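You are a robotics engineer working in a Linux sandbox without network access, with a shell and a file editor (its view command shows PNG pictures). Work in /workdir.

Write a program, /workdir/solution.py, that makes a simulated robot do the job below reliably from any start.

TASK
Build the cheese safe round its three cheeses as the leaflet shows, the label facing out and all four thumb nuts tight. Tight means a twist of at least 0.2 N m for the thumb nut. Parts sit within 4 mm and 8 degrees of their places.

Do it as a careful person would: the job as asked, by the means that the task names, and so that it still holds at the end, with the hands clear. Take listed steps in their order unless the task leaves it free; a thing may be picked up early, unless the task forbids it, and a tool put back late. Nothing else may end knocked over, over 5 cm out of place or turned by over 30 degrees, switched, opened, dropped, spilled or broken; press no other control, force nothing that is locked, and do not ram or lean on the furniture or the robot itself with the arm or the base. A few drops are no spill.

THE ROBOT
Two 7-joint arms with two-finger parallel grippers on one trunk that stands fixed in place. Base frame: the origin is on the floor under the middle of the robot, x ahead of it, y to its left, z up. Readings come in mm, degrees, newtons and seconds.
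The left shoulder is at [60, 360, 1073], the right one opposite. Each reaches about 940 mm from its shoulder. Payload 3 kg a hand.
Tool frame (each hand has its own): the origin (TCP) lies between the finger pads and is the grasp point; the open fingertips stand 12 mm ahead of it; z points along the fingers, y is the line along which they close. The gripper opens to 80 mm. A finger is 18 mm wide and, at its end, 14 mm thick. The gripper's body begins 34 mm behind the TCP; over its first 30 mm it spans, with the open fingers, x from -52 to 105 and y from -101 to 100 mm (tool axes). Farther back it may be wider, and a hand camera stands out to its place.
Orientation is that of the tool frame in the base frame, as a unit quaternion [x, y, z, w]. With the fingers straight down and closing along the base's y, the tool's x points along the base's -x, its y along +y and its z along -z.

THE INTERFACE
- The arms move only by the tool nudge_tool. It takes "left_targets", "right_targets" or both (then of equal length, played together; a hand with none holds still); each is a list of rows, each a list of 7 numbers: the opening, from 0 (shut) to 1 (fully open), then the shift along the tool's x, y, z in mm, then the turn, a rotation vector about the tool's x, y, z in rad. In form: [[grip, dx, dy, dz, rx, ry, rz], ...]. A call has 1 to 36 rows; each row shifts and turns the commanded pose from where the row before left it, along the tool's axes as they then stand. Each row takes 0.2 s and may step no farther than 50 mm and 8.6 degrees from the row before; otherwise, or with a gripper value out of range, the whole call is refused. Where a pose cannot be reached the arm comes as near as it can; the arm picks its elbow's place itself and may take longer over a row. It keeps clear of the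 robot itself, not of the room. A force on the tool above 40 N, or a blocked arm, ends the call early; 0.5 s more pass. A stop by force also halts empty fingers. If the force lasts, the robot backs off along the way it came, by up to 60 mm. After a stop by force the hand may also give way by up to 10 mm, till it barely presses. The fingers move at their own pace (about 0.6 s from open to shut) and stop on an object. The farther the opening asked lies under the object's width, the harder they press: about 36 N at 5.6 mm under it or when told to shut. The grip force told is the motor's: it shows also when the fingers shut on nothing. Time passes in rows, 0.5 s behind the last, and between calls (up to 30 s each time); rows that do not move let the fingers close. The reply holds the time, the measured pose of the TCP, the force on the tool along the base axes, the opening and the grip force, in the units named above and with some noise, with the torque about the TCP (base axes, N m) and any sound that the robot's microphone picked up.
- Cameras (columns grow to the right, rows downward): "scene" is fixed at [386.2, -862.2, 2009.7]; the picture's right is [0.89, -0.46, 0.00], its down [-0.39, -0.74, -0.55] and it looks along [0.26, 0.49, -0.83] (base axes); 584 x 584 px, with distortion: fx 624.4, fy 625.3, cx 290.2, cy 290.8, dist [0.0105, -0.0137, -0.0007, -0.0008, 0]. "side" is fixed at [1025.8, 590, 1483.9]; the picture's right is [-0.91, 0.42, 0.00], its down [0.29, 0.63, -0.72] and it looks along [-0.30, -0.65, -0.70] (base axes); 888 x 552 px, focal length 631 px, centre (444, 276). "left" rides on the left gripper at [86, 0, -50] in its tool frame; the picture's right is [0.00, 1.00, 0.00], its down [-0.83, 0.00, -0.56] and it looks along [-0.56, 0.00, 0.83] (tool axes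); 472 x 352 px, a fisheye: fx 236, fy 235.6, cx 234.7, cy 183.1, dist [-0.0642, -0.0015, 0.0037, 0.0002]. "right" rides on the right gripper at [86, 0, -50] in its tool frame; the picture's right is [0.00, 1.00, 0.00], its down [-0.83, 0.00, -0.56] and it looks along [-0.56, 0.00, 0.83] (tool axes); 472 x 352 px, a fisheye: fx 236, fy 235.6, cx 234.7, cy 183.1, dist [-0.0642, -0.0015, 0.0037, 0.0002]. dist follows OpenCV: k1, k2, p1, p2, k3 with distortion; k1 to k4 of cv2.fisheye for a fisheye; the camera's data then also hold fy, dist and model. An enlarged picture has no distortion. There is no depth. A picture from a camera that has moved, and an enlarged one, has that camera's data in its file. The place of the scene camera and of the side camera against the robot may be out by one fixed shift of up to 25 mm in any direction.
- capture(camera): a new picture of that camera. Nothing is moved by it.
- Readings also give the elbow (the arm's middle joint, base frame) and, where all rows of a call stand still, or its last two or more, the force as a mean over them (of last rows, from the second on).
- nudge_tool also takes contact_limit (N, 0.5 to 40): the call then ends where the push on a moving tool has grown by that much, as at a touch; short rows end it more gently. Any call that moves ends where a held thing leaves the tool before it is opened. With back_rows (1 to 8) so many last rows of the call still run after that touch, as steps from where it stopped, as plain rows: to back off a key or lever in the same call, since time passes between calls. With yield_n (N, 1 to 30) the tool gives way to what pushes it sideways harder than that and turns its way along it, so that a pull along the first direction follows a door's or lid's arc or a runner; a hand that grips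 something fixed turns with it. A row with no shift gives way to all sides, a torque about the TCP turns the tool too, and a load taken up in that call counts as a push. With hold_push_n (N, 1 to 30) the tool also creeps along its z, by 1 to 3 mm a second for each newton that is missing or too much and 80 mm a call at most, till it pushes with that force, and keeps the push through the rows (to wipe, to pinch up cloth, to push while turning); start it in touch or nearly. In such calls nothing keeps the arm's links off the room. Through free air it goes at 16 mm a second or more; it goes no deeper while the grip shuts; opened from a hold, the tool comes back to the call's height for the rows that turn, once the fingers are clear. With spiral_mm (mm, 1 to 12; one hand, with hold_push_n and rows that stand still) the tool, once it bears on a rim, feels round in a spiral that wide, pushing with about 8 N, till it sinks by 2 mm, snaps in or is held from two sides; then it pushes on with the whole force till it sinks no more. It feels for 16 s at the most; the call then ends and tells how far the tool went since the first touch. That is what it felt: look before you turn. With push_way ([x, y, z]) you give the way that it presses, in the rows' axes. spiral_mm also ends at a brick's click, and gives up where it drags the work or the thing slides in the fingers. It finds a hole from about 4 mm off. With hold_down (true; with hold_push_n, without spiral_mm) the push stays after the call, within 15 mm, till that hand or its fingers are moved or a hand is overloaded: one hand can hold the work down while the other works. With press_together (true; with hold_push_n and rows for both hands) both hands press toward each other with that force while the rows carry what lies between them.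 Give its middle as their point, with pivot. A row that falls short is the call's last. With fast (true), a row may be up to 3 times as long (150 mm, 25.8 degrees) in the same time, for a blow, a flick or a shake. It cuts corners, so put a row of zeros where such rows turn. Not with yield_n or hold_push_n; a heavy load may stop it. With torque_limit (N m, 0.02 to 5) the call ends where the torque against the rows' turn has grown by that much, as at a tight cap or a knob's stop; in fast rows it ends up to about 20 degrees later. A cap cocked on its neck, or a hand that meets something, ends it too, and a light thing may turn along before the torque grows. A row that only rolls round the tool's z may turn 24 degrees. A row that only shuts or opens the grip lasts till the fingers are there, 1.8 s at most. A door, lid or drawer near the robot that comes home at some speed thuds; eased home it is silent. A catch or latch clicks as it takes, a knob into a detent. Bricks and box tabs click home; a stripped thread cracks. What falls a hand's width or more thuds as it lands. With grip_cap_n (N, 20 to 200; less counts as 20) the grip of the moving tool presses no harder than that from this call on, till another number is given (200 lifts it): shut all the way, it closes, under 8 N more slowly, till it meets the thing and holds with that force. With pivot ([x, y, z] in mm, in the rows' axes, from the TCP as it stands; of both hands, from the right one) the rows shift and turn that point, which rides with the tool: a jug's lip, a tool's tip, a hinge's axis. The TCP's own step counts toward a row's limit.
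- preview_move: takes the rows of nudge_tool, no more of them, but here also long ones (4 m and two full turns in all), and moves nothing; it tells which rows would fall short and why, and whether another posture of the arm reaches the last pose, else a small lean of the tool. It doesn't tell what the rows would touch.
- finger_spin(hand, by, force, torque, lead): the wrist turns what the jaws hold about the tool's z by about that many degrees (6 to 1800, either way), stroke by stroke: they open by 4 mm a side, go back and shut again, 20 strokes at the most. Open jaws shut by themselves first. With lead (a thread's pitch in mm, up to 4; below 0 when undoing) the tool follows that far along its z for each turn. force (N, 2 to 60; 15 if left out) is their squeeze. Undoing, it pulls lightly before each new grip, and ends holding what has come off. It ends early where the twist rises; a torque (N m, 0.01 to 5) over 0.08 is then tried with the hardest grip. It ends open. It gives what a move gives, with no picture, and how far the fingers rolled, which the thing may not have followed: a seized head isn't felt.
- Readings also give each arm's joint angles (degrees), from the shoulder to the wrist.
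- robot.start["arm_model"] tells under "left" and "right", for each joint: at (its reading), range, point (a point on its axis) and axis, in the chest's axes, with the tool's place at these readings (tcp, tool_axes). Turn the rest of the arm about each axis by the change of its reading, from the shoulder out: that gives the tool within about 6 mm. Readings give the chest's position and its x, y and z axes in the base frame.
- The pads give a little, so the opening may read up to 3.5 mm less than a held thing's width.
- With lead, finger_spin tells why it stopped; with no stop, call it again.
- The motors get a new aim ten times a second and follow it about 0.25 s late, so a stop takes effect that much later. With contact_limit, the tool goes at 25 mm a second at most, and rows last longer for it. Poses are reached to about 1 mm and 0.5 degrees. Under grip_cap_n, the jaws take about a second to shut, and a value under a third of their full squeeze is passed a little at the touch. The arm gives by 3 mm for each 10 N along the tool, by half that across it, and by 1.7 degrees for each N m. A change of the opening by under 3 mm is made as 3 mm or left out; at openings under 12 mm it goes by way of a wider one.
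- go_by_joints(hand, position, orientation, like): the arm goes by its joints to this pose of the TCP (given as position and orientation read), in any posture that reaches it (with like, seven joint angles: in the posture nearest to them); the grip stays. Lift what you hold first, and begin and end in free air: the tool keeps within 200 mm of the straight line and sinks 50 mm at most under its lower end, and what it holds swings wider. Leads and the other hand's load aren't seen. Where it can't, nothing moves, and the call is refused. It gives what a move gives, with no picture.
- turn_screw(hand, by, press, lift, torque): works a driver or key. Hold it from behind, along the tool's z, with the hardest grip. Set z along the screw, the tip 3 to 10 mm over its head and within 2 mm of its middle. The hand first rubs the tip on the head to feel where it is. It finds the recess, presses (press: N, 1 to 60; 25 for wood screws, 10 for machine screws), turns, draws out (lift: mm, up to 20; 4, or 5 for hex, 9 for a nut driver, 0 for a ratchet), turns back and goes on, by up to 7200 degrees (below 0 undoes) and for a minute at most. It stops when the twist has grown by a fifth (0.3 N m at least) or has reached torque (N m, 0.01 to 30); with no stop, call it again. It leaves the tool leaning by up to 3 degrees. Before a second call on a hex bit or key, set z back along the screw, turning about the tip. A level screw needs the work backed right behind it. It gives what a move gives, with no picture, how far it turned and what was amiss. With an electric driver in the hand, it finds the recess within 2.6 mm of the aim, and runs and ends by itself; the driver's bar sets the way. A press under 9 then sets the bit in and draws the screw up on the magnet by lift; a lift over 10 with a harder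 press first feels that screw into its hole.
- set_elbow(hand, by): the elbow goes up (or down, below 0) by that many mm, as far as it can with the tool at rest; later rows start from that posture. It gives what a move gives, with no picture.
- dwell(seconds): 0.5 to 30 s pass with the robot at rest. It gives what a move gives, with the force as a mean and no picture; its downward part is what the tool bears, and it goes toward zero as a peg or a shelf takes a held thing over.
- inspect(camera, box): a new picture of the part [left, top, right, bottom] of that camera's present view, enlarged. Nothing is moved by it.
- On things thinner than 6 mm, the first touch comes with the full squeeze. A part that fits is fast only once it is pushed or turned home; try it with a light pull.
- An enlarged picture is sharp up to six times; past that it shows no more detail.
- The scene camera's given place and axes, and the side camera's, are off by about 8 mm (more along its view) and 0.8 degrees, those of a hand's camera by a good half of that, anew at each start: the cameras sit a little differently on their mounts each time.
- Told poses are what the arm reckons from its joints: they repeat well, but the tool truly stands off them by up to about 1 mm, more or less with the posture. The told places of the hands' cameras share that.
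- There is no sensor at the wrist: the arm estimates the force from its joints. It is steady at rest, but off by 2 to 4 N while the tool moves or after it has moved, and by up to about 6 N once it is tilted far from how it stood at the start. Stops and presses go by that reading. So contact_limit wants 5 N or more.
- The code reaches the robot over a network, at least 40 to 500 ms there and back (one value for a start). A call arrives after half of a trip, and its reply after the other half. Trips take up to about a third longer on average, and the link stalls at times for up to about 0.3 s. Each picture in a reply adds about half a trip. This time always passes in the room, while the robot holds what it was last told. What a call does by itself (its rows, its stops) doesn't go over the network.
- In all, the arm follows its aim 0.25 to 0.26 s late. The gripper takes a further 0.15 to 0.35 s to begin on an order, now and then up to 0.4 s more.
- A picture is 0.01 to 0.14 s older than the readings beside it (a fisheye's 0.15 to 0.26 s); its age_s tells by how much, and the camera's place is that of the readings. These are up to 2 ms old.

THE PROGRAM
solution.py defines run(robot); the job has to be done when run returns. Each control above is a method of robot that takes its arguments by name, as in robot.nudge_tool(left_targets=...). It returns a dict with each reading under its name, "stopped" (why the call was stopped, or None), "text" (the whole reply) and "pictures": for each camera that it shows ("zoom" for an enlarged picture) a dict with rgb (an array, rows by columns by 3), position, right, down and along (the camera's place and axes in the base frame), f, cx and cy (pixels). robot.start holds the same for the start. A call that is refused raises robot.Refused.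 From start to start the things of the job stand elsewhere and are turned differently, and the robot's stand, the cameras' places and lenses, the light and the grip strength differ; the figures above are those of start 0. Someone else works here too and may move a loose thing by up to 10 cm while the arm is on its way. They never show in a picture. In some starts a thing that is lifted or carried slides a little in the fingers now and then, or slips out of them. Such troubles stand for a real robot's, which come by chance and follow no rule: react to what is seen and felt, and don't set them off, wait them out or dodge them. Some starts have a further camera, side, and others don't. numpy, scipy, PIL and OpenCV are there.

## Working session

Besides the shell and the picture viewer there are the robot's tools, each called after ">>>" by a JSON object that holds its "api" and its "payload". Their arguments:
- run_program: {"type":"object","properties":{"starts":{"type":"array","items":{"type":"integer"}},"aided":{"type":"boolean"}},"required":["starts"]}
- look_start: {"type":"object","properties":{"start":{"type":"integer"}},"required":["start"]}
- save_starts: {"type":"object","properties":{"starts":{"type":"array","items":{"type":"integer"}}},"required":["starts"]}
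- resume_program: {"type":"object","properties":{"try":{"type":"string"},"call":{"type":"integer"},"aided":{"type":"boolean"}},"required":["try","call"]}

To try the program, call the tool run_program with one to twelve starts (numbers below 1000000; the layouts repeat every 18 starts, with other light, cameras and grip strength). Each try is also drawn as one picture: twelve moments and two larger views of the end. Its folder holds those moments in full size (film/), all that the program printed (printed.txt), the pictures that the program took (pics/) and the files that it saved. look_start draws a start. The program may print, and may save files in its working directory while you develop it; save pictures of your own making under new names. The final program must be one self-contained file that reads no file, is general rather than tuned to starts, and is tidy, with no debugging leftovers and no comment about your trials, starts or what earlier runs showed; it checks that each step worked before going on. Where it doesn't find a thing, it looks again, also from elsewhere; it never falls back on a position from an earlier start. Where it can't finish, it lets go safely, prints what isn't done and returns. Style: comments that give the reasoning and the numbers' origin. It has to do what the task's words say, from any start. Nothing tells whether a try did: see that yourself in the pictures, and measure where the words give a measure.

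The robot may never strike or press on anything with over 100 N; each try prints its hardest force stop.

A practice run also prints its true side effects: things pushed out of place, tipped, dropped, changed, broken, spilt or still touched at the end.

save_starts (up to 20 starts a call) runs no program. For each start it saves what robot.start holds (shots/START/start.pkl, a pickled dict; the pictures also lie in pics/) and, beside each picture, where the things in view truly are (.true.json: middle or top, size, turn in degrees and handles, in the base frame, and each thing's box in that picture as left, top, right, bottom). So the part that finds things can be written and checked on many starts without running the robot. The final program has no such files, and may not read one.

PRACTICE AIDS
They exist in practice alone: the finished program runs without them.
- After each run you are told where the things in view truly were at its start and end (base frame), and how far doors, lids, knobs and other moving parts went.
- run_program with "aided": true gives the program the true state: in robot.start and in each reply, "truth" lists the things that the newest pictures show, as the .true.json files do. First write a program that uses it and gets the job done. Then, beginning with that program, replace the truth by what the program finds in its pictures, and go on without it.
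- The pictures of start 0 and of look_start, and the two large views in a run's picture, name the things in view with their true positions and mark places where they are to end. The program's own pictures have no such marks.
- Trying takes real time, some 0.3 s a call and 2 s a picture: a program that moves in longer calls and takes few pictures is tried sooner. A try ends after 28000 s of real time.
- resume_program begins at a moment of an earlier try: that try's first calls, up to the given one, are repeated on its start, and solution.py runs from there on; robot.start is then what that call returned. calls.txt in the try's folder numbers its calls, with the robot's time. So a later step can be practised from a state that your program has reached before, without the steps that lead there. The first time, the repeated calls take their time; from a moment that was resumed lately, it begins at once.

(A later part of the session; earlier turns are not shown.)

```bash
cd /workdir; dev/lg 018_start42 12 13 170 | grep -v make_out | tail -60; grep -A25 EXC runs/018_start42/log.txt | head -40
```

```text
[436 782] play r15 [734.2 10.5 800.8 254.89 0.07 0.09] w38.5 g0.0 F[-1.4 -1.1 -0.2] l23 [ 639.3 469.6 1021.9 180.23 -0.12 -0.23] w79.6 g0.1 F[ 2.4 -0.2 0.1] 
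[437 782] fit nut sup 0.98 d [ 0.38 0.51 0.11 0. -0. 0. ] at [735.52 10.41 740.25 89.88 0. ]
[438 783] play r1 [734.9 10.5 776. 254.89 0.07 0.09] w38.5 g0.0 F[-1.8 -1.8 0.2] 
[439 785] play r6 [735.5 10.6 754.6 254.89 0.07 0.09] w38.5 g0.0 F[-0.8 -0.3 0.6] CL7 
[440 786] play r1 [735.5 10.6 754.7 254.89 0.09 -0.07] w24.5 g29.1 F[-1.1 -0.2 0.8] 
[441 787] play r1 [735.6 10.6 769.8 254.89 0.25 -0.05] w24.5 g29.2 F[-0.2 0. -1.1] 
[443 791] play r13 [ 607.8 -101.4 781.7 240.26 0.04 -0.16] w24.5 g28.9 F[-1.1 -0.9 -0.7] 
[444 791] hold nut sup 0.80 d(tool) [ 0. 0.47 -0.11 -0. -0. -0. ] at [ 0.15 0.47 14.34 -0. -0.09 -0. ]
[445 792] play r1 [ 608.2 -101.3 768. 240.26 -0.06 -0.1 ] w24.5 g29.1 F[-0.1 -1.1 0. ] 
[446 794] play r5 [ 608.2 -101.4 762.8 239.75 -0.06 -0.1 ] w24.5 g28.7 F[-0.8 -1.2 3.3] CL7 
[447 795] play r1 [ 608.2 -101.3 761.5 239.75 -0.06 -0.1 ] w38.5 g0.0 F[-0.4 -0.7 0.4] 
[448 796] play r2 [ 607.6 -101.3 806.5 239.75 -0.06 -0.1 ] w38.5 g0.0 F[-0.7 -1.5 -0.1] 
[449 796] fit nut sup 0.88 d [-0.29 0.45 0.12 0. 0. -0. ] at [ 607.8 -100.96 748.27 -120. 0. ]
[450 798] play r4 [681. -28.3 799.9 255.21 0.3 0.2 ] w38.5 g0.0 F[-1.6 -1.7 -0.4] 
[451 798] fit nut sup 0.93 d [ 1. 1.26 0.14 -0. 0. 0. ] at [682.78 -27.14 740.12 -0. 0. ]
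[452 799] play r1 [683.1 -27.1 775.1 255.21 -0.3 -0.2 ] w38.5 g0.1 F[-0.9 -1.3 0.6] 
[453 801] play r5 [683.3 -26.9 755.7 254.79 -0.02 0.16] w38.5 g0.1 F[-1.6 -2. 2. ] CL7 
[454 802] play r1 [683.3 -26.9 755.5 254.79 -0.02 0.16] w24.1 g29.3 F[-1.5 -2. 1.9] 
[455 803] play r1 [682.6 -27.4 769.9 254.79 0.07 0.09] w24.1 g28.5 F[-0.3 -0.7 -1.5] 
[457 810] play r21 [ 690.6 -250.1 775.7 180.34 -0. 0. ] w24.1 g28.9 F[-1.5 -0.9 -0.8] 
[458 810] hold nut sup 0.83 d(tool) [ 0. 0.52 -0.51 -0. -0. 0. ] at [ 0.38 0.52 14.87 -0. 0.02 0. ]
[459 811] play r1 [ 690.8 -249.9 760. 179.89 -0. 0. ] w24.1 g29.4 F[-2. -1.5 0.3] 
[460 812] play r4 [ 690.6 -250. 755.2 179.89 -0. 0.11] w24.1 g28.5 F[-1.7 -1.6 3.3] CL7 
[461 814] play r1 [ 690.6 -250.1 754.3 179.89 -0. 0.11] w38.2 g0.1 F[-1.7 -1.4 0.9] 
[462 815] play r2 [ 690.7 -250.1 799.7 179.89 -0. 0.11] w38.2 g0.1 F[-0.1 -1.8 -0.4] 
[463 815] fit nut sup 0.80 d [-0.62 0.28 0.11 -0. 0. -0. ] at [ 690.62 -250.28 740.11 180. 0. ]
[464 819] play r17 [ 815. -189.8 784.3 264.73 0.07 0.25] w79.9 g0.1 F[-0.9 -1.4 0. ] 
[465 821] play r5 [ 815.3 -189.7 767.6 264.73 -0.06 -0.41] w79.9 g0.0 F[-1.1 -1. 1.2] CL7 
[466 824] STOP
[466 824] play r18 [ 816.7 -189.2 758.9 264.73 0.01 -0.16] w79.9 g0.1 F[-0.8 -1.6 0.8] CL7 
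[468 835] play r45 [606.7 49. 758.5 145.34 -0.22 -0.07] w79.2 g0.1 F[ 6.4 -2.6 16.3] {'hold_push_n': 15, 'push_way': [-0.00012994815068787554, -0.0028248728757225873, 0.9
[469 836] play r2 [602.6 48.5 788.8 144.83 -0.04 -0.25] w79.9 g0.0 F[-0.6 -1.4 -0.9] 
[470 837] play l2 [ 640. 469.2 1021.3 180.11 -0.11 -0.23] w79.6 g0.1 F[0.1 1.3 1.9] r2 [602.5 48.7 789. 144.83 -0.04 -0.25] w79.9 g0.1 F[-0.6 -1.4 -0.9] 
[471 842] play l11 [ 561.6 29.1 1010.1 205.54 -0.09 0.14] w79.6 g0.1 F[-0.8 1.9 0.7] r21 [ 630.8 -540.3 1018.6 180.23 -0. -0.11] w79.9 g0.1 F[-0.8 -0.9 0.2] 
[473 846] play l14 [ 594.5 98.5 1010.3 105.6 0.04 0.32] w79.6 g0.0 F[1.6 1.2 1.1] 
[475 850] play l14 [ 656.9 55.2 1010.4 5.27 0.13 0.34] w79.6 g0.2 F[1.7 2.4 0.6] 
[477 859] play l23 [ 639.5 469.4 1018.6 180.23 -0.23 0.12] w79.6 g0.1 F[2.1 2.1 0.5] 
[479 863] play l12 [553.3 31.1 895.4 204.96 -0.06 0.25] w79.6 g0.0 F[0.5 0.4 0.6] 
[481 867] play l14 [586.3 100.4 895.7 105.11 -0.29 -0.37] w79.6 g0.0 F[1.1 0.6 1.4] 
[483 871] play l14 [648.7 56. 894.9 5.04 -0.21 0.35] w79.6 g0.1 F[0.3 1.8 1.9] 
[485 878] play l23 [ 638.7 470.6 1019.4 180.23 -0.23 0. ] w79.6 g0.1 F[ 0.6 1.6 -0.4] 
[488 886] play l22 [489.3 -28.4 743.2 133.36 -0.33 -90.05] w29.9 g0.1 F[0. 2.3 0.6] 
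[489 887] play l1 [498.4 -21.2 743.4 133.36 0.2 -89.65] w29.9 g0.1 F[ 0.1 2.9 -0.3] 
[490 889] play l8 [523.2 2.2 743.4 133.33 -0.21 -89.92] w29.9 g0.0 F[ 0.5 1.4 -1. ] CL7 
[491 891] play l1 [523.2 2.1 743.4 133.25 -0.14 -89.88] w6.5 g29.5 F[ 0.5 1.3 -1. ] 
[492 893] play l8 [523.4 2. 775.8 133.25 -0.2 -89.73] w6.5 g29.2 F[ 1. 2.6 -1.6] CL10 
[495 898] play l17 [ 523. -0. 1110.5 133.25 -0.2 -89.73] w6.5 g29.1 F[0.1 2.2 0.1] 
[496 898] REFUSED go_by_joints it found no way there; nothing moved
[496 898] PRINT The left arm keeps its posture.
[497 898] REFUSED nudge_tool row 18 steps farther than a row can; nothing moved
[497 898] EXC Traceback (most recent call last):
[497 898] PRINT 
[498 899] play l2 [ 523.4 0.3 1110.2 133.25 -0.2 -89.73] w6.5 g28.6 F[ 0.1 2.2 -0.1] r2 [ 630.8 -540.7 1017.9 180.23 -0. -0.11] w79.9 g0.0 F[-1.2 -1.1 1. ] 
[500 908] play l35 [744.6 297.4 898.4 196.7 -45.6 -0.34] w6.5 g28.9 F[ 1.8 1.7 -0.3] 
[501 913] STOP
[501 913] play l25 [743.6 297.1 861.7 196.44 -45.26 -0.63] w6.5 g29.3 F[0.3 1.7 0.6] CL7 
[502 914] play l1 [743.6 297.1 861.6 196.44 -45.26 -0.63] w30.2 g0.1 F[0.3 2. 0.6] 
[503 915] play l2 [713. 287.4 892.5 196.44 -45.26 -0.63] w30.2 g0.1 F[2.5 0.7 0. ] 
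[505 918] play l8 [ 639.3 469.7 1020.4 180.34 -0.23 0.23] w30.2 g0.0 F[1.5 1.2 1.3] 
[506 919] play r2 [ 629.6 -539.7 1019.1 180.23 -0. -0.11] w79.9 g0.0 F[ 0. -1.3 -0.2] 
[497 898] EXC Traceback (most recent call last):
  File "solution.py", line 2798, in run
    b.carry_out(step)
    ~~~~~~~~~~~^^^^^^
  File "solution.py", line 2019, in carry_out
    step()
    ~~~~^^
  File "solution.py", line 2525, in set_panel
    arm, panel = self.right, self.fetch_panel(kind)
                             ~~~~~~~~~~~~~~~~^^^^^^
  File "solution.py", line 2467, in fetch_panel
    self.hand_over(panel)
    ~~~~~~~~~~~~~~^^^^^^^
  File "solution.py", line 2415, in hand_over
    self.travel(left, raised(pose, 20))
    ~~~~~~~~~~~^^^^^^^^^^^^^^^^^^^^^^^^
  File "solution.py", line 1504, in travel
    self.move({mover: self.checked_way(mover, aim, cloud) for mover, aim in goals.items()}, settle=1)
    ~~~~~~~~~^^^^^^^^^^^^^^^^^^^^^^^^^^^^^^^^^^^^^^^^^^^^^^^^^^^^^^^^^^^^^^^^^^^^^^^^^^^^^^^^^^^^^^^^
  File "solution.py", line 1190, in move
    stopped = self.play({arm: arm.rows(poses, min(step, 30) if arm.held else step) + arm.still(settle)
                         for arm, poses in routes.items()})
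  File "solution.py", line 2849, in _inject
    return _play1(s,rows,**o)
  File "solution.py", line 2764, in _play
    r=_play0(s,rows,**o)
```

```bash
cd /workdir; cat runs/018_start39/printed.txt | cut -c1-250; grep -n "40 N" runs/018_start39/log.txt | cut -c1-250; echo; cat runs/018_start41/printed.txt | cut -c1-250
```

```text
0 look round 24; 1 clear the roof out of the way 36; 2 bring the base within reach 19; 3 rack 31; 4 slide the base to the work place 20; 5 goat cheese 24; 6 ashed cheese 23; 7 washed cheese 29; 8 post 1 45; 9 post 2 51; 10 post 3 65; 11 post 4 69; 12
The left arm keeps its posture.
Starting the step again: left hand out of reach, approached as far as the arm can.
Starting the step again: left hand out of reach, approached as far as the arm can.
Starting the step again: left hand out of reach, approached as far as the arm can.
Starting the step again: left hand out of reach, approached as far as the arm can.
Starting the step again: left hand out of reach, approached as far as the arm can.
Starting the step again: left hand out of reach, approached as far as the arm can.
Starting the step again: left hand out of reach, approached as far as the arm can.

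FAILED short panel Failure('it went wrong eight times')
338:[337 669] stopped nudge_tool stopped in row 6 (left hand): the force on the tool passed its limit at 40 N (the readings are from after the 

0 look round 20; Starting the step again: stopped in row 1 (right hand): the held thing left the tool; the commanded pose is now the measured one.
1 clear the roof out of the way 83; 2 bring the base within reach 0; 3 rack 32; 4 slide the base to the work place 17; 5 goat cheese 26; 6 ashed cheese 25; 7 washed cheese 25; 8 post 1 46; 9 post 2 65; Starting the step again: the post has left the f
10 post 3 114; Starting the step again: stopped in row 6 (left hand): the held thing left the tool; the commanded pose is now the measured one.
11 post 4 143; 12 long panel 70; Starting the step again: the held thing left the tool (injected).
13 short panel 325; 14 short panel 73; Starting the step again: the held thing left the tool (injected).
Starting the step again: the nut isn't where it was.
The left arm keeps its posture.
15 labelled panel 542; DONE 1611
```

```bash
cd /workdir; sed -n 300,380p runs/018_start39/log.txt | sed 's/ M\[[^]]*\]//g; s/  */ /g' | grep -v "make_out wide" | cut -c1-190
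```

```text
[297 604] play r1 [603.5 -1.1 769.1 225.13 -0.04 -0.11] w23.7 g38.7 F[ 0.4 0.4 -0.8] 
[299 608] play r11 [759.5 -91.4 774.7 239.75 -0.21 -0.14] w23.7 g37.7 F[-1.6 -0.3 0. ] 
[300 608] hold nut sup 0.90 d(tool) [ 0. -0.34 -0.77 0. -0. 0. ] at [-0.92 -0.34 14.12 0. 0.1 0. ]
[301 610] play r1 [758.9 -90.7 760.1 239.75 -0.31 -0.08] w23.7 g38.5 F[ 0.6 -0.9 0.8] 
[302 612] play r5 [759.5 -90.5 755. 240.26 0.16 0.04] w23.7 g37.6 F[-1.5 0.1 4.4] {'contact_limit': 7.0} 
[303 614] play r1 [759.5 -90.5 755. 240.26 0.26 -0.02] w37.8 g0.1 F[0.1 0.3 0.6] 
[304 615] play r2 [759.2 -91.1 797.4 240.26 0.26 -0.02] w37.8 g0.1 F[-0.1 0.5 0.1] 
[305 615] fit nut sup 0.79 d [-0.62 -0.01 0.05 0. 0. 0. ] at [ 760.3 -89.45 740.05 -120. 0. ]
[306 618] play r5 [591.2 -51.7 799.5 270. 0.08 -0.08] w37.8 g0.0 F[ 1.2 0.1 -0.1] 
[307 618] fit nut sup 0.96 d [ 1.65 1.41 0.12 0. -0. 0. ] at [592.42 -50.99 740.06 -0. 0. ]
[308 619] play r1 [592.5 -51.1 774.6 269.84 -0.08 0.24] w37.8 g0.0 F[-0.6 -0.1 1.4] 
[309 621] play r5 [592.5 -51. 754.5 269.84 -0.08 0.24] w37.8 g0.0 F[-0.1 1. -0.2] {'contact_limit': 7.0} 
[310 623] play r1 [592.4 -50.7 754.8 269.84 -0.32 -0.16] w23.9 g38.0 F[ 0.5 -0.2 0.8] 
[311 624] play r1 [591.6 -51.1 769.6 269.84 -0.32 -0.16] w23.9 g38.3 F[-0.3 0.3 0.6] 
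[313 628] play r15 [ 751. -199.4 775.8 240.26 -0.14 0.21] w23.9 g37.8 F[ 0.5 -1. 0.1] 
[314 628] hold nut sup 0.99 d(tool) [ 0. -0.2 -1.37 -0. -0. -0. ] at [ 0.37 -0.2 13.37 -0. 0.32 -0. ]
[315 630] play r1 [ 750.5 -198.9 758.3 240.26 -0.2 0.12] w23.9 g37.9 F[-0.3 0.6 0.7] 
[316 632] play r4 [ 750.5 -199.1 754.7 239.75 -0.36 0.07] w23.9 g37.6 F[-0.3 1.7 2.4] {'contact_limit': 7.0} 
[317 633] play r1 [ 750. -200. 752.6 239.75 -0.36 0.07] w38.0 g0.1 F[ 0.6 -0.2 1.5] 
[318 634] play r3 [ 750.1 -199.9 797.7 239.75 -0.36 0.07] w38.0 g0.0 F[-0.6 0.4 1. ] 
[319 634] fit nut sup 0.77 d [-1.98 0.22 0.01 -0. 0. -0. ] at [ 751.18 -198.4 740.01 -120. 0. ]
[320 638] play r7 [671.1 -14.9 800.5 285.37 0.02 0.16] w38.0 g0.1 F[0.5 1.8 1. ] 
[321 638] fit nut sup 0.82 d [2.42 0.54 0.07 0. 0. 0. ] at [674.04 -14.57 739.95 -0. 0. ]
[322 639] play r1 [673.7 -14.9 775.8 284.7 0.12 -0.34] w38.0 g0.0 F[-0.6 -0.4 0.9] 
[323 641] play r6 [674.5 -14.9 754.6 285.11 -0. 0. ] w38.0 g0.1 F[-0.3 1.1 0.8] {'contact_limit': 7.0} 
[324 643] play r1 [674.6 -14.8 754.7 285.11 -0.07 0.09] w23.9 g37.7 F[-0.2 1.2 0.8] 
[325 644] play r1 [673.8 -15.1 768.9 284.95 -0. 0. ] w23.9 g38.1 F[ 1.5 0.6 -0.3] 
[327 651] play r26 [ 800.2 -269.6 774.8 210.02 -0.08 0.14] w24.1 g38.1 F[ 0.6 0. -0.8] 
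[328 651] hold nut sup 0.89 d(tool) [ 0. -0.25 -1.12 0. -0. 0. ] at [-0.35 -0.25 13.63 0. 0.07 0. ]
[329 653] play r1 [ 799.4 -269.8 758.8 210.02 -0.08 0.14] w24.1 g38.1 F[0.2 1.4 0.1] 
[330 654] play r4 [ 800.2 -269.7 754.2 210.02 0.05 -0.25] w24.1 g38.6 F[-0.2 -0.2 2.6] {'contact_limit': 7.0} 
[331 656] play r1 [ 799.9 -269.4 752.9 210.02 0.05 -0.25] w38.0 g0.1 F[-0.5 0.4 1.1] 
[332 657] play r2 [ 799.3 -270. 797.5 210.02 -0.03 -0.11] w38.0 g0.1 F[1.2 0.9 0. ] 
[333 657] fit nut sup 0.93 d [-0.49 0.08 0.15 0. 0. -0. ] at [ 800.46 -269.82 740.15 -150. 0. ]
[334 662] play l12 [646.7 56.5 785.4 194.7 -0.13 -0.1 ] w79.8 g0.0 F[ 0.8 -0.2 -1.2] r15 [ 630. -540.8 1018.3 180.11 -0. -0.23] w38.0 g0.1 F[0. 0. 0.5] 
[335 664] play l5 [647.3 56.7 768.8 194.7 -0.13 -0.1 ] w79.8 g0.0 F[ 1.2 1.2 -0.9] {'contact_limit': 7.0} 
[336 667] stopped nudge_tool stopped in row 11 (left hand): the force on the tool changed by as much as was asked; the commanded pose now l
[336 667] play l19 [647.1 56.8 761.5 194.7 -0.13 -0.1 ] w79.8 g0.1 F[ 1.4 0.2 -1.5] {'contact_limit': 7.0} 
[337 669] stopped nudge_tool stopped in row 6 (left hand): the force on the tool passed its limit at 40 N (the readings are from after the 
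[337 669] play l7 [617.2 36.1 759. 194.93 -0.61 -0.27] w79.8 g0.1 F[ 0.8 1.5 -0.8] {'hold_push_n': 15, 'push_way': [0.0022389924533959722, -0.0017272227497626069, 0.9999960017991905]} 
[338 670] play l2 [617.6 35.5 799.1 194.93 -0.7 -0.02] w79.8 g0.0 F[ 1.4 -0.7 -3. ] 
[339 672] play l2 [617.6 35.6 798.9 194.93 -0.7 -0.02] w79.8 g0.1 F[ 1.3 -0.8 -2.9] r2 [ 630.2 -540.8 1018.5 180.11 -0. -0.11] w38.0 g0.0 F[-0.6 -1.2 0.3] 
[340 674] play l6 [ 622.3 27. 1009.3 207.77 -0.03 -0.11] w79.8 g0.0 F[ 1.1 -0.8 -2.2] 
[342 678] play l14 [ 651.1 97.4 1009.2 107.82 -0.23 0.12] w79.8 g0.0 F[ 0.8 -1.8 -2.4] 
[344 682] play l14 [ 716. 55.8 1009.3 7.8 -0.34 0.02] w79.8 g0.1 F[-0.3 -0.5 -1.7] 
[346 691] play l4 [716.2 56.2 894.1 8.02 -0.13 -0.22] w79.8 g0.0 F[ 0.2 0.8 -2.1] 
[348 695] play l14 [651.7 96.5 894.6 107.73 -0.09 -0.07] w79.8 g0.1 F[ 0.8 -0.7 -1.2] 
[350 700] play l14 [622. 25.2 893.9 207.66 -0.08 0.14] w79.8 g0.0 F[ 0.5 0. -2. ] 
[351 700] make_out close short panel sup 0.89 middle [666.61 49.18 743.22] yaw 105 tilt 90 up [-0. 1. 0.]
[352 726] play l4 [616.6 36.4 783.9 195.06 0.08 -0.24] w79.8 g0.0 F[ 1. -0.4 -2.4] 
[353 728] play l5 [617.2 35.8 767.1 195.06 0.08 -0.24] w79.8 g0.1 F[-0.4 0.3 0.3] {'contact_limit': 7.0} 
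[354 732] stopped nudge_tool stopped in row 14 (left hand): the force on the tool changed by as much as was asked; the commanded pose now l
[354 732] play l18 [617.2 35.6 758.7 195.17 -0.23 0.03] w79.8 g0.1 F[-0.5 -0.6 -0.3] {'contact_limit': 7.0} 
[355 739] play l33 [618.4 60.4 758.7 55.54 -0.1 0.05] w79.6 g0.0 F[ 1.5 1.6 14.8] {'hold_push_n': 15, 'push_way': [0.0039659472801145375, 0.0005282593753532986, 0.9999919960700706]} 
[356 740] play l2 [615.5 62.7 789.1 55.54 -0.41 -0.04] w79.8 g0.1 F[ 2.7 -0.5 -2.4] 
[357 742] play l2 [615.7 62.4 789.4 55.54 -0.41 -0.04] w79.8 g0.1 F[ 3. 0.2 -2.3] r2 [ 630.2 -540.8 1018.5 180.11 -0. -0.11] w38.0 g0.1 F[-0.4 1.2 0.4] 
[358 744] play l8 [ 638.9 19.3 1009.9 1.95 0.23 -0. ] w79.8 g0.0 F[ 1.8 -0.9 -3.1] 
[360 748] play l14 [ 579.7 67.1 1009.6 102.02 0.16 -0.02] w79.8 g0.1 F[ 0.8 -1.6 -3.6] 
[362 753] play l14 [ 543.4 -1.1 1009.5 202.01 -0.02 -0.11] w79.8 g0.1 F[ 1.9 0.8 -2. ] 
[364 762] play l4 [541.3 -1.7 894.6 202.01 -0.02 -0.11] w79.8 g0.0 F[ 0.9 -1.2 -1.8] 
[366 767] play l14 [577. 66.6 894.8 102.02 -0.14 0.18] w79.8 g0.1 F[ 0.8 -2.5 -3.4] 
[368 771] play l14 [638.1 19.7 894. 2.18 -0.12 -0.23] w79.8 g0.1 F[ 0.5 -0.3 -2.6] 
[369 771] make_out close short panel sup 0.87 middle [588.37 17.81 743.47] yaw 146 tilt 90 up [-0. 1. -0.]
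[370 784] play l24 [ 639.5 469.6 1020.8 179.77 -0.11 0.11] w79.8 g0.0 F[ 0.2 -0.8 -3.3] 
[373 792] play l24 [473.9 -5.7 743.5 101.07 -0.17 -89.93] w30.0 g0.0 F[-0.7 1.6 1. ] 
[374 794] play l1 [485.5 -2.2 744.8 100.56 -0.21 -89.75] w30.0 g0.0 F[-0.3 1.1 -1. ] 
[375 796] play l8 [517.8 2.5 743.8 100.56 0.33 -90.15] w30.0 g0.1 F[-2. 1.6 0. ] {'contact_limit': 7.0} 
[376 798] play l1 [517.8 2.5 743.7 100.56 0.33 -90.15] w6.3 g38.5 F[-2. 1.6 0.1] 
[377 800] play l8 [518.4 2.5 775.5 100.56 0.33 -90.15] w6.3 g37.4 F[-1. 3. -2.8] {'contact_limit': 10.0} 
[380 806] play l17 [ 517.6 3.5 1109.8 100.56 0.33 -90.15] w6.3 g38.0 F[-0.2 2.3 -1.7] 
[381 806] REFUSED go_by_joints it found no way there; nothing moved
[381 806] PRINT The left arm keeps its posture.
[382 812] play l26 [675.4 -73.6 886.4 92.96 -34.21 -22.41] w6.3 g38.1 F[-0.4 1. -2.6] 
[382 812] PRINT Starting the step again: left hand out of reach, approached as far as the arm can.
[383 813] play l2 [675.2 -74.1 885.8 92.96 -34.21 -22.41] w6.3 g38.0 F[-0.9 0.4 -2.1] r2 [ 630.1 -541. 1018.5 180.11 -0. -0.23] w38.0 g0.1 F[0.1 0.8 0.5] 
[387 815] play l5 [675.2 -74.1 885.9 92.96 -34.21 -22.41] w6.3 g38.8 F[-0.9 0.5 -2.1] 
[387 815] PRINT Starting the step again: left hand out of reach, approached as far as the arm can.
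[388 816] play l2 [675.2 -74.1 885.9 92.96 -34.21 -22.41] w6.3 g38.0 F[-0.9 0.5 -2. ] r2 [ 630.1 -541. 1018.5 180.11 -0. -0.23] w38.0 g0.1 F[0.1 0.9 0.5] 
[392 819] play l5 [675.2 -74.1 885.9 92.96 -34.21 -22.41] w6.3 g38.2 F[-0.9 0.4 -2.1] 
```

```bash
cd /workdir; dev/lg 018_start41 15 16 170 | grep -v "make_out wide" | head -120
```

```text
[561 1064] ===== 15 labelled panel
[563 1068] play l12 [816.5 42.2 891.8 204. -45.04 -0.3 ] w19.4 g0.1 F[-1.1 1. 1.5] r9 [ 630.5 -540.4 1019.4 180. -0.11 -0.23] w19.4 g0.0 F[-0.4 0.6 -0.4] 
[564 1068] fit labelled panel sup 0.91 d [ 6.63 -0.32 -0.06 0.03 -0.02 0.05] at [919.94 89.13 747.59 24.56 0.03]
[565 1070] play l1 [830.9 48.7 883.3 204.57 -45. -0.46] w19.4 g0.0 F[-1.7 1.6 1.3] 
[566 1072] play l8 [851.2 58.1 860.5 204.55 -44.87 0.14] w19.4 g0.2 F[-1.8 1.7 2.1] CL7 
[567 1073] play l1 [851.1 57.8 860.6 204.55 -44.87 0.14] w6.4 g41.6 F[-1.8 1.7 2.2] 
[568 1076] play l8 [850.8 57.8 892.4 204.55 -44.87 0.14] w6.4 g40.9 F[-2.5 2.4 1.2] CL10 
[570 1081] play l18 [780.3 16.1 882.3 90.42 -44.72 0.17] w6.4 g41.4 F[2.6 0.6 1.3] 
[571 1083] play l6 [780.5 15.8 863.6 89.55 -44.82 -0.45] w6.4 g40.9 F[1.7 1.7 1.8] CL7 
[572 1086] play r10 [ 753.2 -168.9 939.7 205.18 -0.2 0.16] w19.4 g0.0 F[-0.3 -0.8 -0.1] 
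[574 1089] play r10 [ 779.5 -104.4 909.7 270. 0.08 0.24] w19.4 g0.0 F[-0.6 0. -0.4] 
[575 1089] fit labelled panel sup 0.77 d [-4.76 -0.5 0.65 -0.04 0.33 0.05] at [780.46 -54.99 751.18 -90.09 0.46]
[575 1089] label -1.0 seen side -1.0 ratio 2.40
[576 1090] play r1 [ 779.4 -100.8 891.9 270. -0.41 0.57] w19.4 g0.1 F[-0.5 0.5 0.8] 
[577 1092] play r7 [ 779.7 -101.3 865.4 269.92 -0.41 0.4 ] w19.4 g0.1 F[-0.5 0.4 -0.2] CL7 
[578 1094] play r1 [ 779.9 -101.4 865.5 269.84 -0.41 0.4 ] w6.4 g41.3 F[ 0.3 0.3 -0.3] 
[579 1095] play l1 [780.3 15.7 863.4 89.49 -45.08 -0.39] w19.4 g0.1 F[0.8 1. 0.5] 
[580 1097] play l3 [780.9 47.4 895.4 89.55 -44.97 -0.45] w19.4 g0.0 F[1. 0.3 1.9] 
[581 1097] INJECT labelled panel right 8 28
[582 1100] play r8 [ 699.5 -205.2 907.5 269.84 -0.41 0.08] w6.4 g41.6 F[-1. 0.4 -0.5] l8 [694. 307.3 971.8 145.39 -17.21 -0.06] w19.4 g0.0 F[-0.6 1.4 1.9] 
[583 1101] play r3 [ 699. -205.7 908. 269.7 -0.45 -13.82] w6.4 g40.9 F[ 0.1 0.2 -1.5] 
[584 1102] play r3 [ 700. -205.4 907.7 269.78 -0.46 -13.65] w26.4 g0.0 F[ 0.4 0.7 -1. ] 
[584 1102] PRINT Starting the step again: the held thing left the tool (injected).
[585 1104] play l2 [694.4 307.2 971.8 145.28 -17.2 -0.08] w19.4 g0.0 F[-0.8 1.2 1.9] r2 [ 700. -205.4 907.8 269.78 -0.46 -13.65] w26.4 g0.0 F[ 0.3 0.8 -0.9] 
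[586 1105] play r1 [ 700. -205.4 907.8 269.78 -0.46 -13.65] w19.4 g0.1 F[ 0.4 0.8 -1. ] 
[587 1108] play r10 [ 699.9 -205.4 954.1 269.78 -0.46 -13.65] w19.4 g0.0 F[ 0.1 1.2 -1.8] CL12 
[589 1111] play r11 [ 735.5 -174.1 1010. 342.98 -0.13 0.1 ] w79.5 g0.1 F[ 0.8 0.4 -0.5] l6 [ 639.9 469.9 1020.3 179.89 -0. 0. ] w19.4 g0.0 F[-0.7 2.9 1.2] 
[591 1115] play r14 [ 664.6 -203.5 1010.2 242.52 0.22 0.14] w79.5 g0.0 F[ 0.1 0.5 -0.6] 
[593 1119] play r14 [ 647.6 -128.6 1010.1 142.7 0.07 0.15] w79.5 g0.0 F[-1.5 -0.4 0.2] 
[595 1125] play r4 [ 702.5 -154.6 935.1 139.4 -0.04 0.11] w79.5 g0.0 F[-0.4 0.1 -1. ] 
[597 1130] play r16 [ 715. -230.4 934.8 239.43 -0.2 0.11] w79.5 g0.0 F[0.1 0. 2.4] 
[599 1134] play r17 [ 787.2 -204.8 895.1 339.02 -0.23 -0.04] w79.5 g0.0 F[0.7 1. 0.6] 
[600 1134] make_out close labelled panel sup 0.73 middle [ 740.93 -186.59 754.66] yaw 77 tilt 90 up [-0.13 0.99 -0. ]
[601 1142] play r21 [ 630.5 -540.2 1019.8 180.11 -0.34 0. ] w79.5 g0.1 F[ 0.3 -0.1 -0.1] 
[603 1150] play r18 [ 758.6 -113.7 784.4 257.25 0.47 0.22] w79.5 g0.1 F[ 1.5 -0.6 0.4] 
[604 1152] play r5 [ 757.9 -112.1 768.4 257.25 -0.04 0.32] w79.5 g0.0 F[0.1 0.3 1.2] CL7 
[605 1156] STOP
[605 1156] play r18 [ 759.1 -112.6 760.6 257.5 -0.16 -0.02] w79.5 g0.1 F[0.5 0.6 0.5] CL7 
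[606 1158] play r7 [780.2 -54.5 758.3 257.5 -0.16 -0.02] w79.5 g0.1 F[-1.5 -4.5 12.8] {'hold_push_n': 15, 'push_way': [0.0028112184812622105, -0.0003079143997968567, 0.99
[607 1159] play r2 [778. -52.1 790. 257.5 -0.16 -0.02] w79.5 g0.0 F[ 0.9 -0.1 1.5] 
[608 1160] play l2 [ 639.9 469.8 1020.3 179.89 -0. 0. ] w19.4 g0.2 F[-1. 2.1 1.1] r2 [778.3 -52.1 790. 257.5 -0.16 -0.02] w79.5 g0.0 F[0.4 0.2 1.2] 
[609 1164] play r12 [ 800.6 -145.8 1009.6 343.45 0.15 -0.21] w79.5 g0.2 F[ 0. 1.2 -0.6] 
[611 1168] play r14 [ 739.9 -172.4 1009.5 243.18 0.06 0.1 ] w79.5 g0.2 F[ 0.2 0.3 -0.4] 
[613 1172] play r14 [ 722.1 -98.5 1009.7 143.28 -0. 0. ] w79.5 g0.0 F[ 0. -0.5 0.7] 
[615 1176] play r4 [720.1 -99.4 894.4 143.38 -0. 0. ] w79.5 g0.1 F[0.6 0.9 0.6] 
[617 1180] play r14 [ 738.3 -174.7 894.4 242.93 0.1 -0.06] w79.5 g0.1 F[-0.9 0.4 0.8] 
[619 1184] play r14 [ 809. -144.1 893.7 343.2 -0.02 0.11] w79.5 g0.1 F[0.2 0.4 0.2] 
[620 1184] make_out close labelled panel sup 0.81 middle [ 761.28 -129.79 743.56] yaw 78 tilt 90 up [-0. 1. -0.]
[621 1206] play r11 [630.6 90.3 800.3 269.84 0.08 -0.08] w38.0 g0.0 F[-0.1 0.2 1.2] 
[622 1206] fit nut sup 0.02 d [ 1.02 -1.58 0. -0. 0. -0. ] at [630.75 91.75 740.09 120. 0. ]
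[622 1206] PRINT Starting the step again: the nut isn't where it was.
[623 1208] play l2 [ 639.9 469.9 1020.3 179.89 -0. 0. ] w19.4 g0.0 F[-2.2 1.7 0.4] r2 [630.7 89.9 800.3 269.84 0.08 -0.08] w38.0 g0.1 F[-0.3 0.4 1.1] 
[624 1212] play l11 [ 586.6 65.1 1010.9 209.66 0.33 -0.09] w80.0 g0.1 F[-1. 0.7 0.9] r16 [ 629.5 -540.9 1019.1 180.11 -0.23 -0.23] w38.0 g0.0 F[-1.4 0.3 -0.2] 
[626 1216] play l14 [ 613. 138.2 1010.5 109.63 0.04 -0.25] w80.0 g0.1 F[-0.9 1.1 1.6] 
[628 1220] play l14 [ 679. 98.6 1010.4 9.87 0.11 -0.01] w80.0 g0.1 F[-0.8 1.7 1.7] 
[630 1230] play r13 [ 603.8 -4.3 1044.8 154.71 -0.03 0.11] w79.8 g0.0 F[0. 0.2 0.4] l23 [ 640.6 470.5 1019.1 180.23 0.12 0.23] w80.0 g0.0 F[-0.7 1.4 1.3] 
[632 1234] play r14 [ 635.3 -74. 1045.1 254.73 -0.16 -0.02] w79.8 g0.0 F[ 1. 0.2 -0.5] 
[634 1238] play r14 [ 698.2 -29.4 1044.6 354.38 -0.13 0.22] w79.8 g0.1 F[-0.9 -0.8 0.3] 
[635 1238] make_out close nut sup 0.28 middle [641.25 -25.36 909.03] yaw 0 tilt 0 up [-0. -0. 1.]
[636 1246] play r5 [696. -26.5 894.2 354.84 -0.22 -0.24] w79.8 g0.0 F[-0.1 -0.8 -0.6] 
[638 1250] play r14 [633.5 -70.8 895. 255.05 -0.34 0.12] w79.8 g0.0 F[0.7 1.5 1.5] 
[640 1254] play r14 [601.2 -0.3 895.1 155.18 -0.11 -0.02] w79.8 g0.1 F[ 0.6 1.5 -0.5] 
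[641 1254] make_out close nut sup 0.32 middle [637.77 -28.41 762.97] yaw 9 tilt 180 up [-0. 0. -1.]
[642 1259] play l8 [ 589.8 250. 1079.7 180.23 -0. 0. ] w80.0 g0.1 F[-0.9 1.8 0.5] r10 [ 609.8 -259.9 1080.3 179.66 0.11 0. ] w79.8 g0.1 F[ 1.2 2. -0.1] 
[645 1263] play l9 [ 659.6 -20.2 1019.7 179.89 0.11 -0.11] w80.0 g0.1 F[-1.2 0.9 1.3] r11 [ 740.3 -330.2 1009.9 109.95 -0.13 0.19] w79.8 g0.0 F[-0.3 -0.2 0.1] 
[648 1267] play l14 [ 720.1 90.1 1010.5 89.84 0.16 -0.16] w80.0 g0.0 F[-0.9 2.3 0.5] r11 [ 680.1 -479.6 1009.6 180.11 0.11 0.23] w79.8 g0.1 F[0.6 1.5 0. ] 
[651 1272] play l8 [ 719.4 329.9 1009.8 109.79 -0.23 0.12] w80.0 g0.1 F[-0.4 1.1 0.9] r14 [ 760.1 -330. 1010.5 269.68 -0. 0.16] w79.8 g0.0 F[0.7 0.2 1.1] 
[654 1281] play r7 [ 718.2 -536.5 1022.8 312.61 -0.2 0.16] w79.8 g0.0 F[0.9 0. 0.3] l10 [ 639.6 469.5 1020.4 180.34 -0.34 0. ] w80.0 g0.0 F[-0.7 0.4 0.5] 
[656 1285] play r14 [ 642. -526.8 1022.8 212.52 -0.08 0.14] w79.8 g0.1 F[0.2 0.9 0.5] 
[658 1289] play r14 [ 665. -453.2 1023. 112.18 -0.13 0.19] w79.8 g0.1 F[0.4 0.3 0. ] 
[659 1289] make_out close nut sup 0.47 middle [ 692.12 -503.5 893.17] yaw -6 tilt 0 up [-0. -0. 1.]
[660 1294] play r5 [ 645.8 -631.4 1021.9 96.65 0.41 0.06] w79.8 g0.1 F[0.3 0.4 0.7] 
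[662 1298] play r14 [ 602.8 -696.1 1022.9 196.33 0.02 0.11] w79.8 g0.0 F[ 1. -0.2 -0.9] 
[664 1302] play r14 [ 673.8 -725.6 1023.6 296.24 0.12 -0.19] w79.8 g0.1 F[-0.8 0.9 -0.1] 
[665 1302] make_out close nut sup 0.31 middle [ 652.29 -684.12 915.01] yaw 0 tilt 0 up [ 0. -0. 1.]
[666 1308] play r2 [ 669. -716.9 1038.7 297.07 0.14 0.22] w79.8 g0.0 F[-0.3 0.2 0.2] 
[668 1312] play r14 [ 598. -686.5 1038.6 197.02 -0.21 0.15] w79.8 g0.0 F[ 0.5 0.3 -0.2] 
[670 1316] play r14 [ 640.2 -622.3 1039.1 96.97 -0. 0. ] w79.8 g0.0 F[ 0.5 -0.3 0. ] 
[671 1316] make_out close nut sup 0.30 middle [ 645.91 -680.26 914.99] yaw -7 tilt 180 up [ 0. 0. -1.]
[672 1321] play l11 [ 585.6 64.9 1009.2 209.66 0.25 0.05] w80.0 g0.1 F[0.4 0.8 2. ] r12 [ 629.7 -539.3 1019.8 180.11 0.34 -0. ] w79.8 g0.1 F[-0.5 0. -0.3] 
[674 1325] play l14 [ 612.7 137.3 1009.3 109.63 0.19 0.13] w80.0 g0.0 F[-1. 1.9 1.3] 
[676 1329] play l14 [ 679.6 98.8 1009.2 9.76 0.25 0.21] w80.0 g0.1 F[-2.2 1.2 1.9] 
[678 1339] play r13 [ 609.3 -4.2 1046.3 154.35 0.14 -0.09] w79.8 g0.0 F[1.1 2.4 0.8] l23 [ 640.4 469.7 1019.5 179.89 0.11 0.23] w80.0 g0.0 F[-0.9 0.8 1.6] 
[680 1343] play r14 [ 642.1 -74.1 1044.7 254.31 -0.16 -0.02] w79.8 g0.0 F[0.8 1.2 1.6] 
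[682 1347] play r14 [ 705.5 -30. 1044.6 354.27 0.01 -0.11] w79.8 g0.0 F[ 0.3 -0.4 -0.2] 
[683 1347] make_out close nut sup 0.25 middle [663.71 -29.14 915. ] yaw -5 tilt 180 up [-0. 0. -1.]
[684 1358] play l7 [ 582.5 290. 1079.8 199.92 0.11 -0.02] w80.0 g0.1 F[-2.2 0.5 1.4] r22 [ 601.7 -219.8 1081.3 200.39 -0.23 0.04] w79.8 g0.0 F[ 1.4 -0.8 0.9] 
[687 1362] play l9 [ 652.5 20. 1019. 200.04 -0.23 0.04] w80.0 g0.0 F[-1.9 2.1 0.9] r11 [ 732.1 -290.2 1009.4 130.1 -0.04 0.36] w79.8 g0.0 F[-0.4 0. -0.6] 
[690 1366] play l14 [ 712.2 130.1 1009.9 110.2 0.16 -0.03] w80.0 g0.0 F[-1.8 1.9 1.6] r11 [ 671.5 -439.8 1009.6 199.92 -0.11 0.02] w79.8 g0.1 F[1.2 1. 0.3] 
[693 1371] play l8 [ 712. 370. 1009.6 130.05 -0.06 -0.15] w80.0 g0.2 F[-0.9 1.2 1.2] r14 [ 751.7 -290.3 1009.9 289.63 -0.06 -0.32] w79.8 g0.0 F[1. 1.2 2.4] 
[696 1379] play r7 [ 710.3 -520.8 1038.3 313.48 0.21 0.09] w79.8 g0.0 F[-0.6 -0.2 -0.2] l8 [ 640.6 469.5 1020.4 179.89 0.11 0.11] w80.0 g0.0 F[-1.2 1.2 0.2] 
[698 1383] play r14 [ 633.9 -512.4 1038.6 213.35 -0.14 -0.08] w79.8 g0.1 F[ 1.5 -0.3 0.5] 
[700 1387] play r14 [ 655.3 -438. 1038.8 113.83 -0.06 0.1 ] w79.8 g0.1 F[1. 0.1 0.6] 
[701 1387] make_out close nut sup 0.50 middle [ 681.15 -484.58 893.06] yaw -5 tilt 180 up [-0. -0. -1.]
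[702 1392] play r7 [ 566.8 -642.4 893.9 92.11 0.24 -0.09] w79.8 g0.1 F[0.3 0.1 0.4] 
[704 1396] play r14 [ 518.1 -703. 895.2 191.71 0.09 -0.24] w79.8 g0.0 F[-0.1 1. 0.8] 
[706 1400] play r14 [ 586.5 -739.9 895.6 291.7 0.09 0.06] w79.8 g0.1 F[ 0.3 -0.6 -0.4] 
[707 1400] make_out close nut sup 0.22 middle [ 556. -696.15 775.29] yaw 56 tilt 99 up [-0. 0.99 -0.16]
[708 1410] play r15 [ 630. -539.3 1019.7 180. -0.23 0.34] w79.8 g0.1 F[0.6 0.2 0.4] 
[710 1415] play r12 [ 636.9 -624.4 911.8 96.65 -0.1 -0.4 ] w79.8 g0.1 F[ 1.2 -0.5 -0.5] 
[712 1419] play r14 [ 594.3 -688.2 911.3 196.79 -0.05 -0.34] w79.8 g0.0 F[ 0.6 0.3 -0.6] 
[714 1423] play r14 [ 665.2 -718.8 911.9 296.5 0.08 -0.35] w79.8 g0.1 F[ 0.5 0.9 -0.2] 
[715 1423] make_out close nut sup 0.00 middle [ 642.26 -673.92 909. ] yaw 166 tilt 0 up [0. 0. 1.]
[716 1448] play r21 [639.8 -30.1 799.2 270.16 0. 0.16] w37.7 g0.0 F[-0.1 0.4 0. ] 
[717 1448] fit nut sup 0.99 d [-0.07 -0.61 0.18 0. -0. -0. ] at [640.78 -30.19 740.28 90. 0. ]
[718 1450] play r1 [641.2 -30.2 775.8 269.84 -0.08 0.08] w37.7 g0.1 F[-1. -1. 0.2] 
[719 1452] play r6 [640.9 -30.1 754.7 269.84 -0.08 0.08] w37.7 g0.0 F[ 0.2 -1.2 1.1] CL7 
[720 1453] play r1 [640.9 -30.2 754.8 269.84 -0.08 0.08] w24.1 g40.3 F[ 0.2 -1.1 0.9] 
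[721 1454] play r1 [640.5 -30.6 769.5 269.84 -0. -0. ] w24.1 g41.1 F[ 1.2 -0.6 -0.8] 
[723 1457] play r7 [636.8 -80.9 782.8 240.41 -0.1 0.06] w24.1 g41.0 F[ 0.1 -0.5 0.8] 
[724 1457] hold nut sup 0.89 d(tool) [ 0. -0.4 -0.57 0. -0. 0. ] at [ 0.01 -0.4 13.95 0. 0.08 0. ]
[725 1458] play r1 [636.5 -80.2 767.6 240. -0. 0. ] w24.1 g40.6 F[ 0.6 -0.6 1.6] 
[726 1460] STOP
[726 1460] play r5 [637.4 -80.1 762.9 240. -0. 0. ] w24.1 g40.4 F[ 0. -0.9 1.8] CL7 
[727 1461] play r1 [637.3 -80. 762.9 240. -0. 0. ] w38.0 g0.0 F[-0.1 -0.7 1.8] 
[728 1462] play r2 [637.6 -80.3 808. 240. -0. 0. ] w38.0 g0.0 F[0.3 0.1 1.2] 
[729 1462] fit nut sup 0.81 d [-0.95 -0.25 0.1 -0. 0. -0. ] at [ 637.38 -79.66 747.94 -120. 0. ]
[730 1465] play r5 [ 761.2 -130.9 785. 257.5 -0.02 0.16] w80.0 g0.0 F[0.6 0.1 0.4] 
[731 1467] play r5 [ 760.8 -129.7 767. 257.5 0.16 0.02] w80.0 g0.1 F[0.5 0.9 0.4] CL7 
[732 1470] STOP
```

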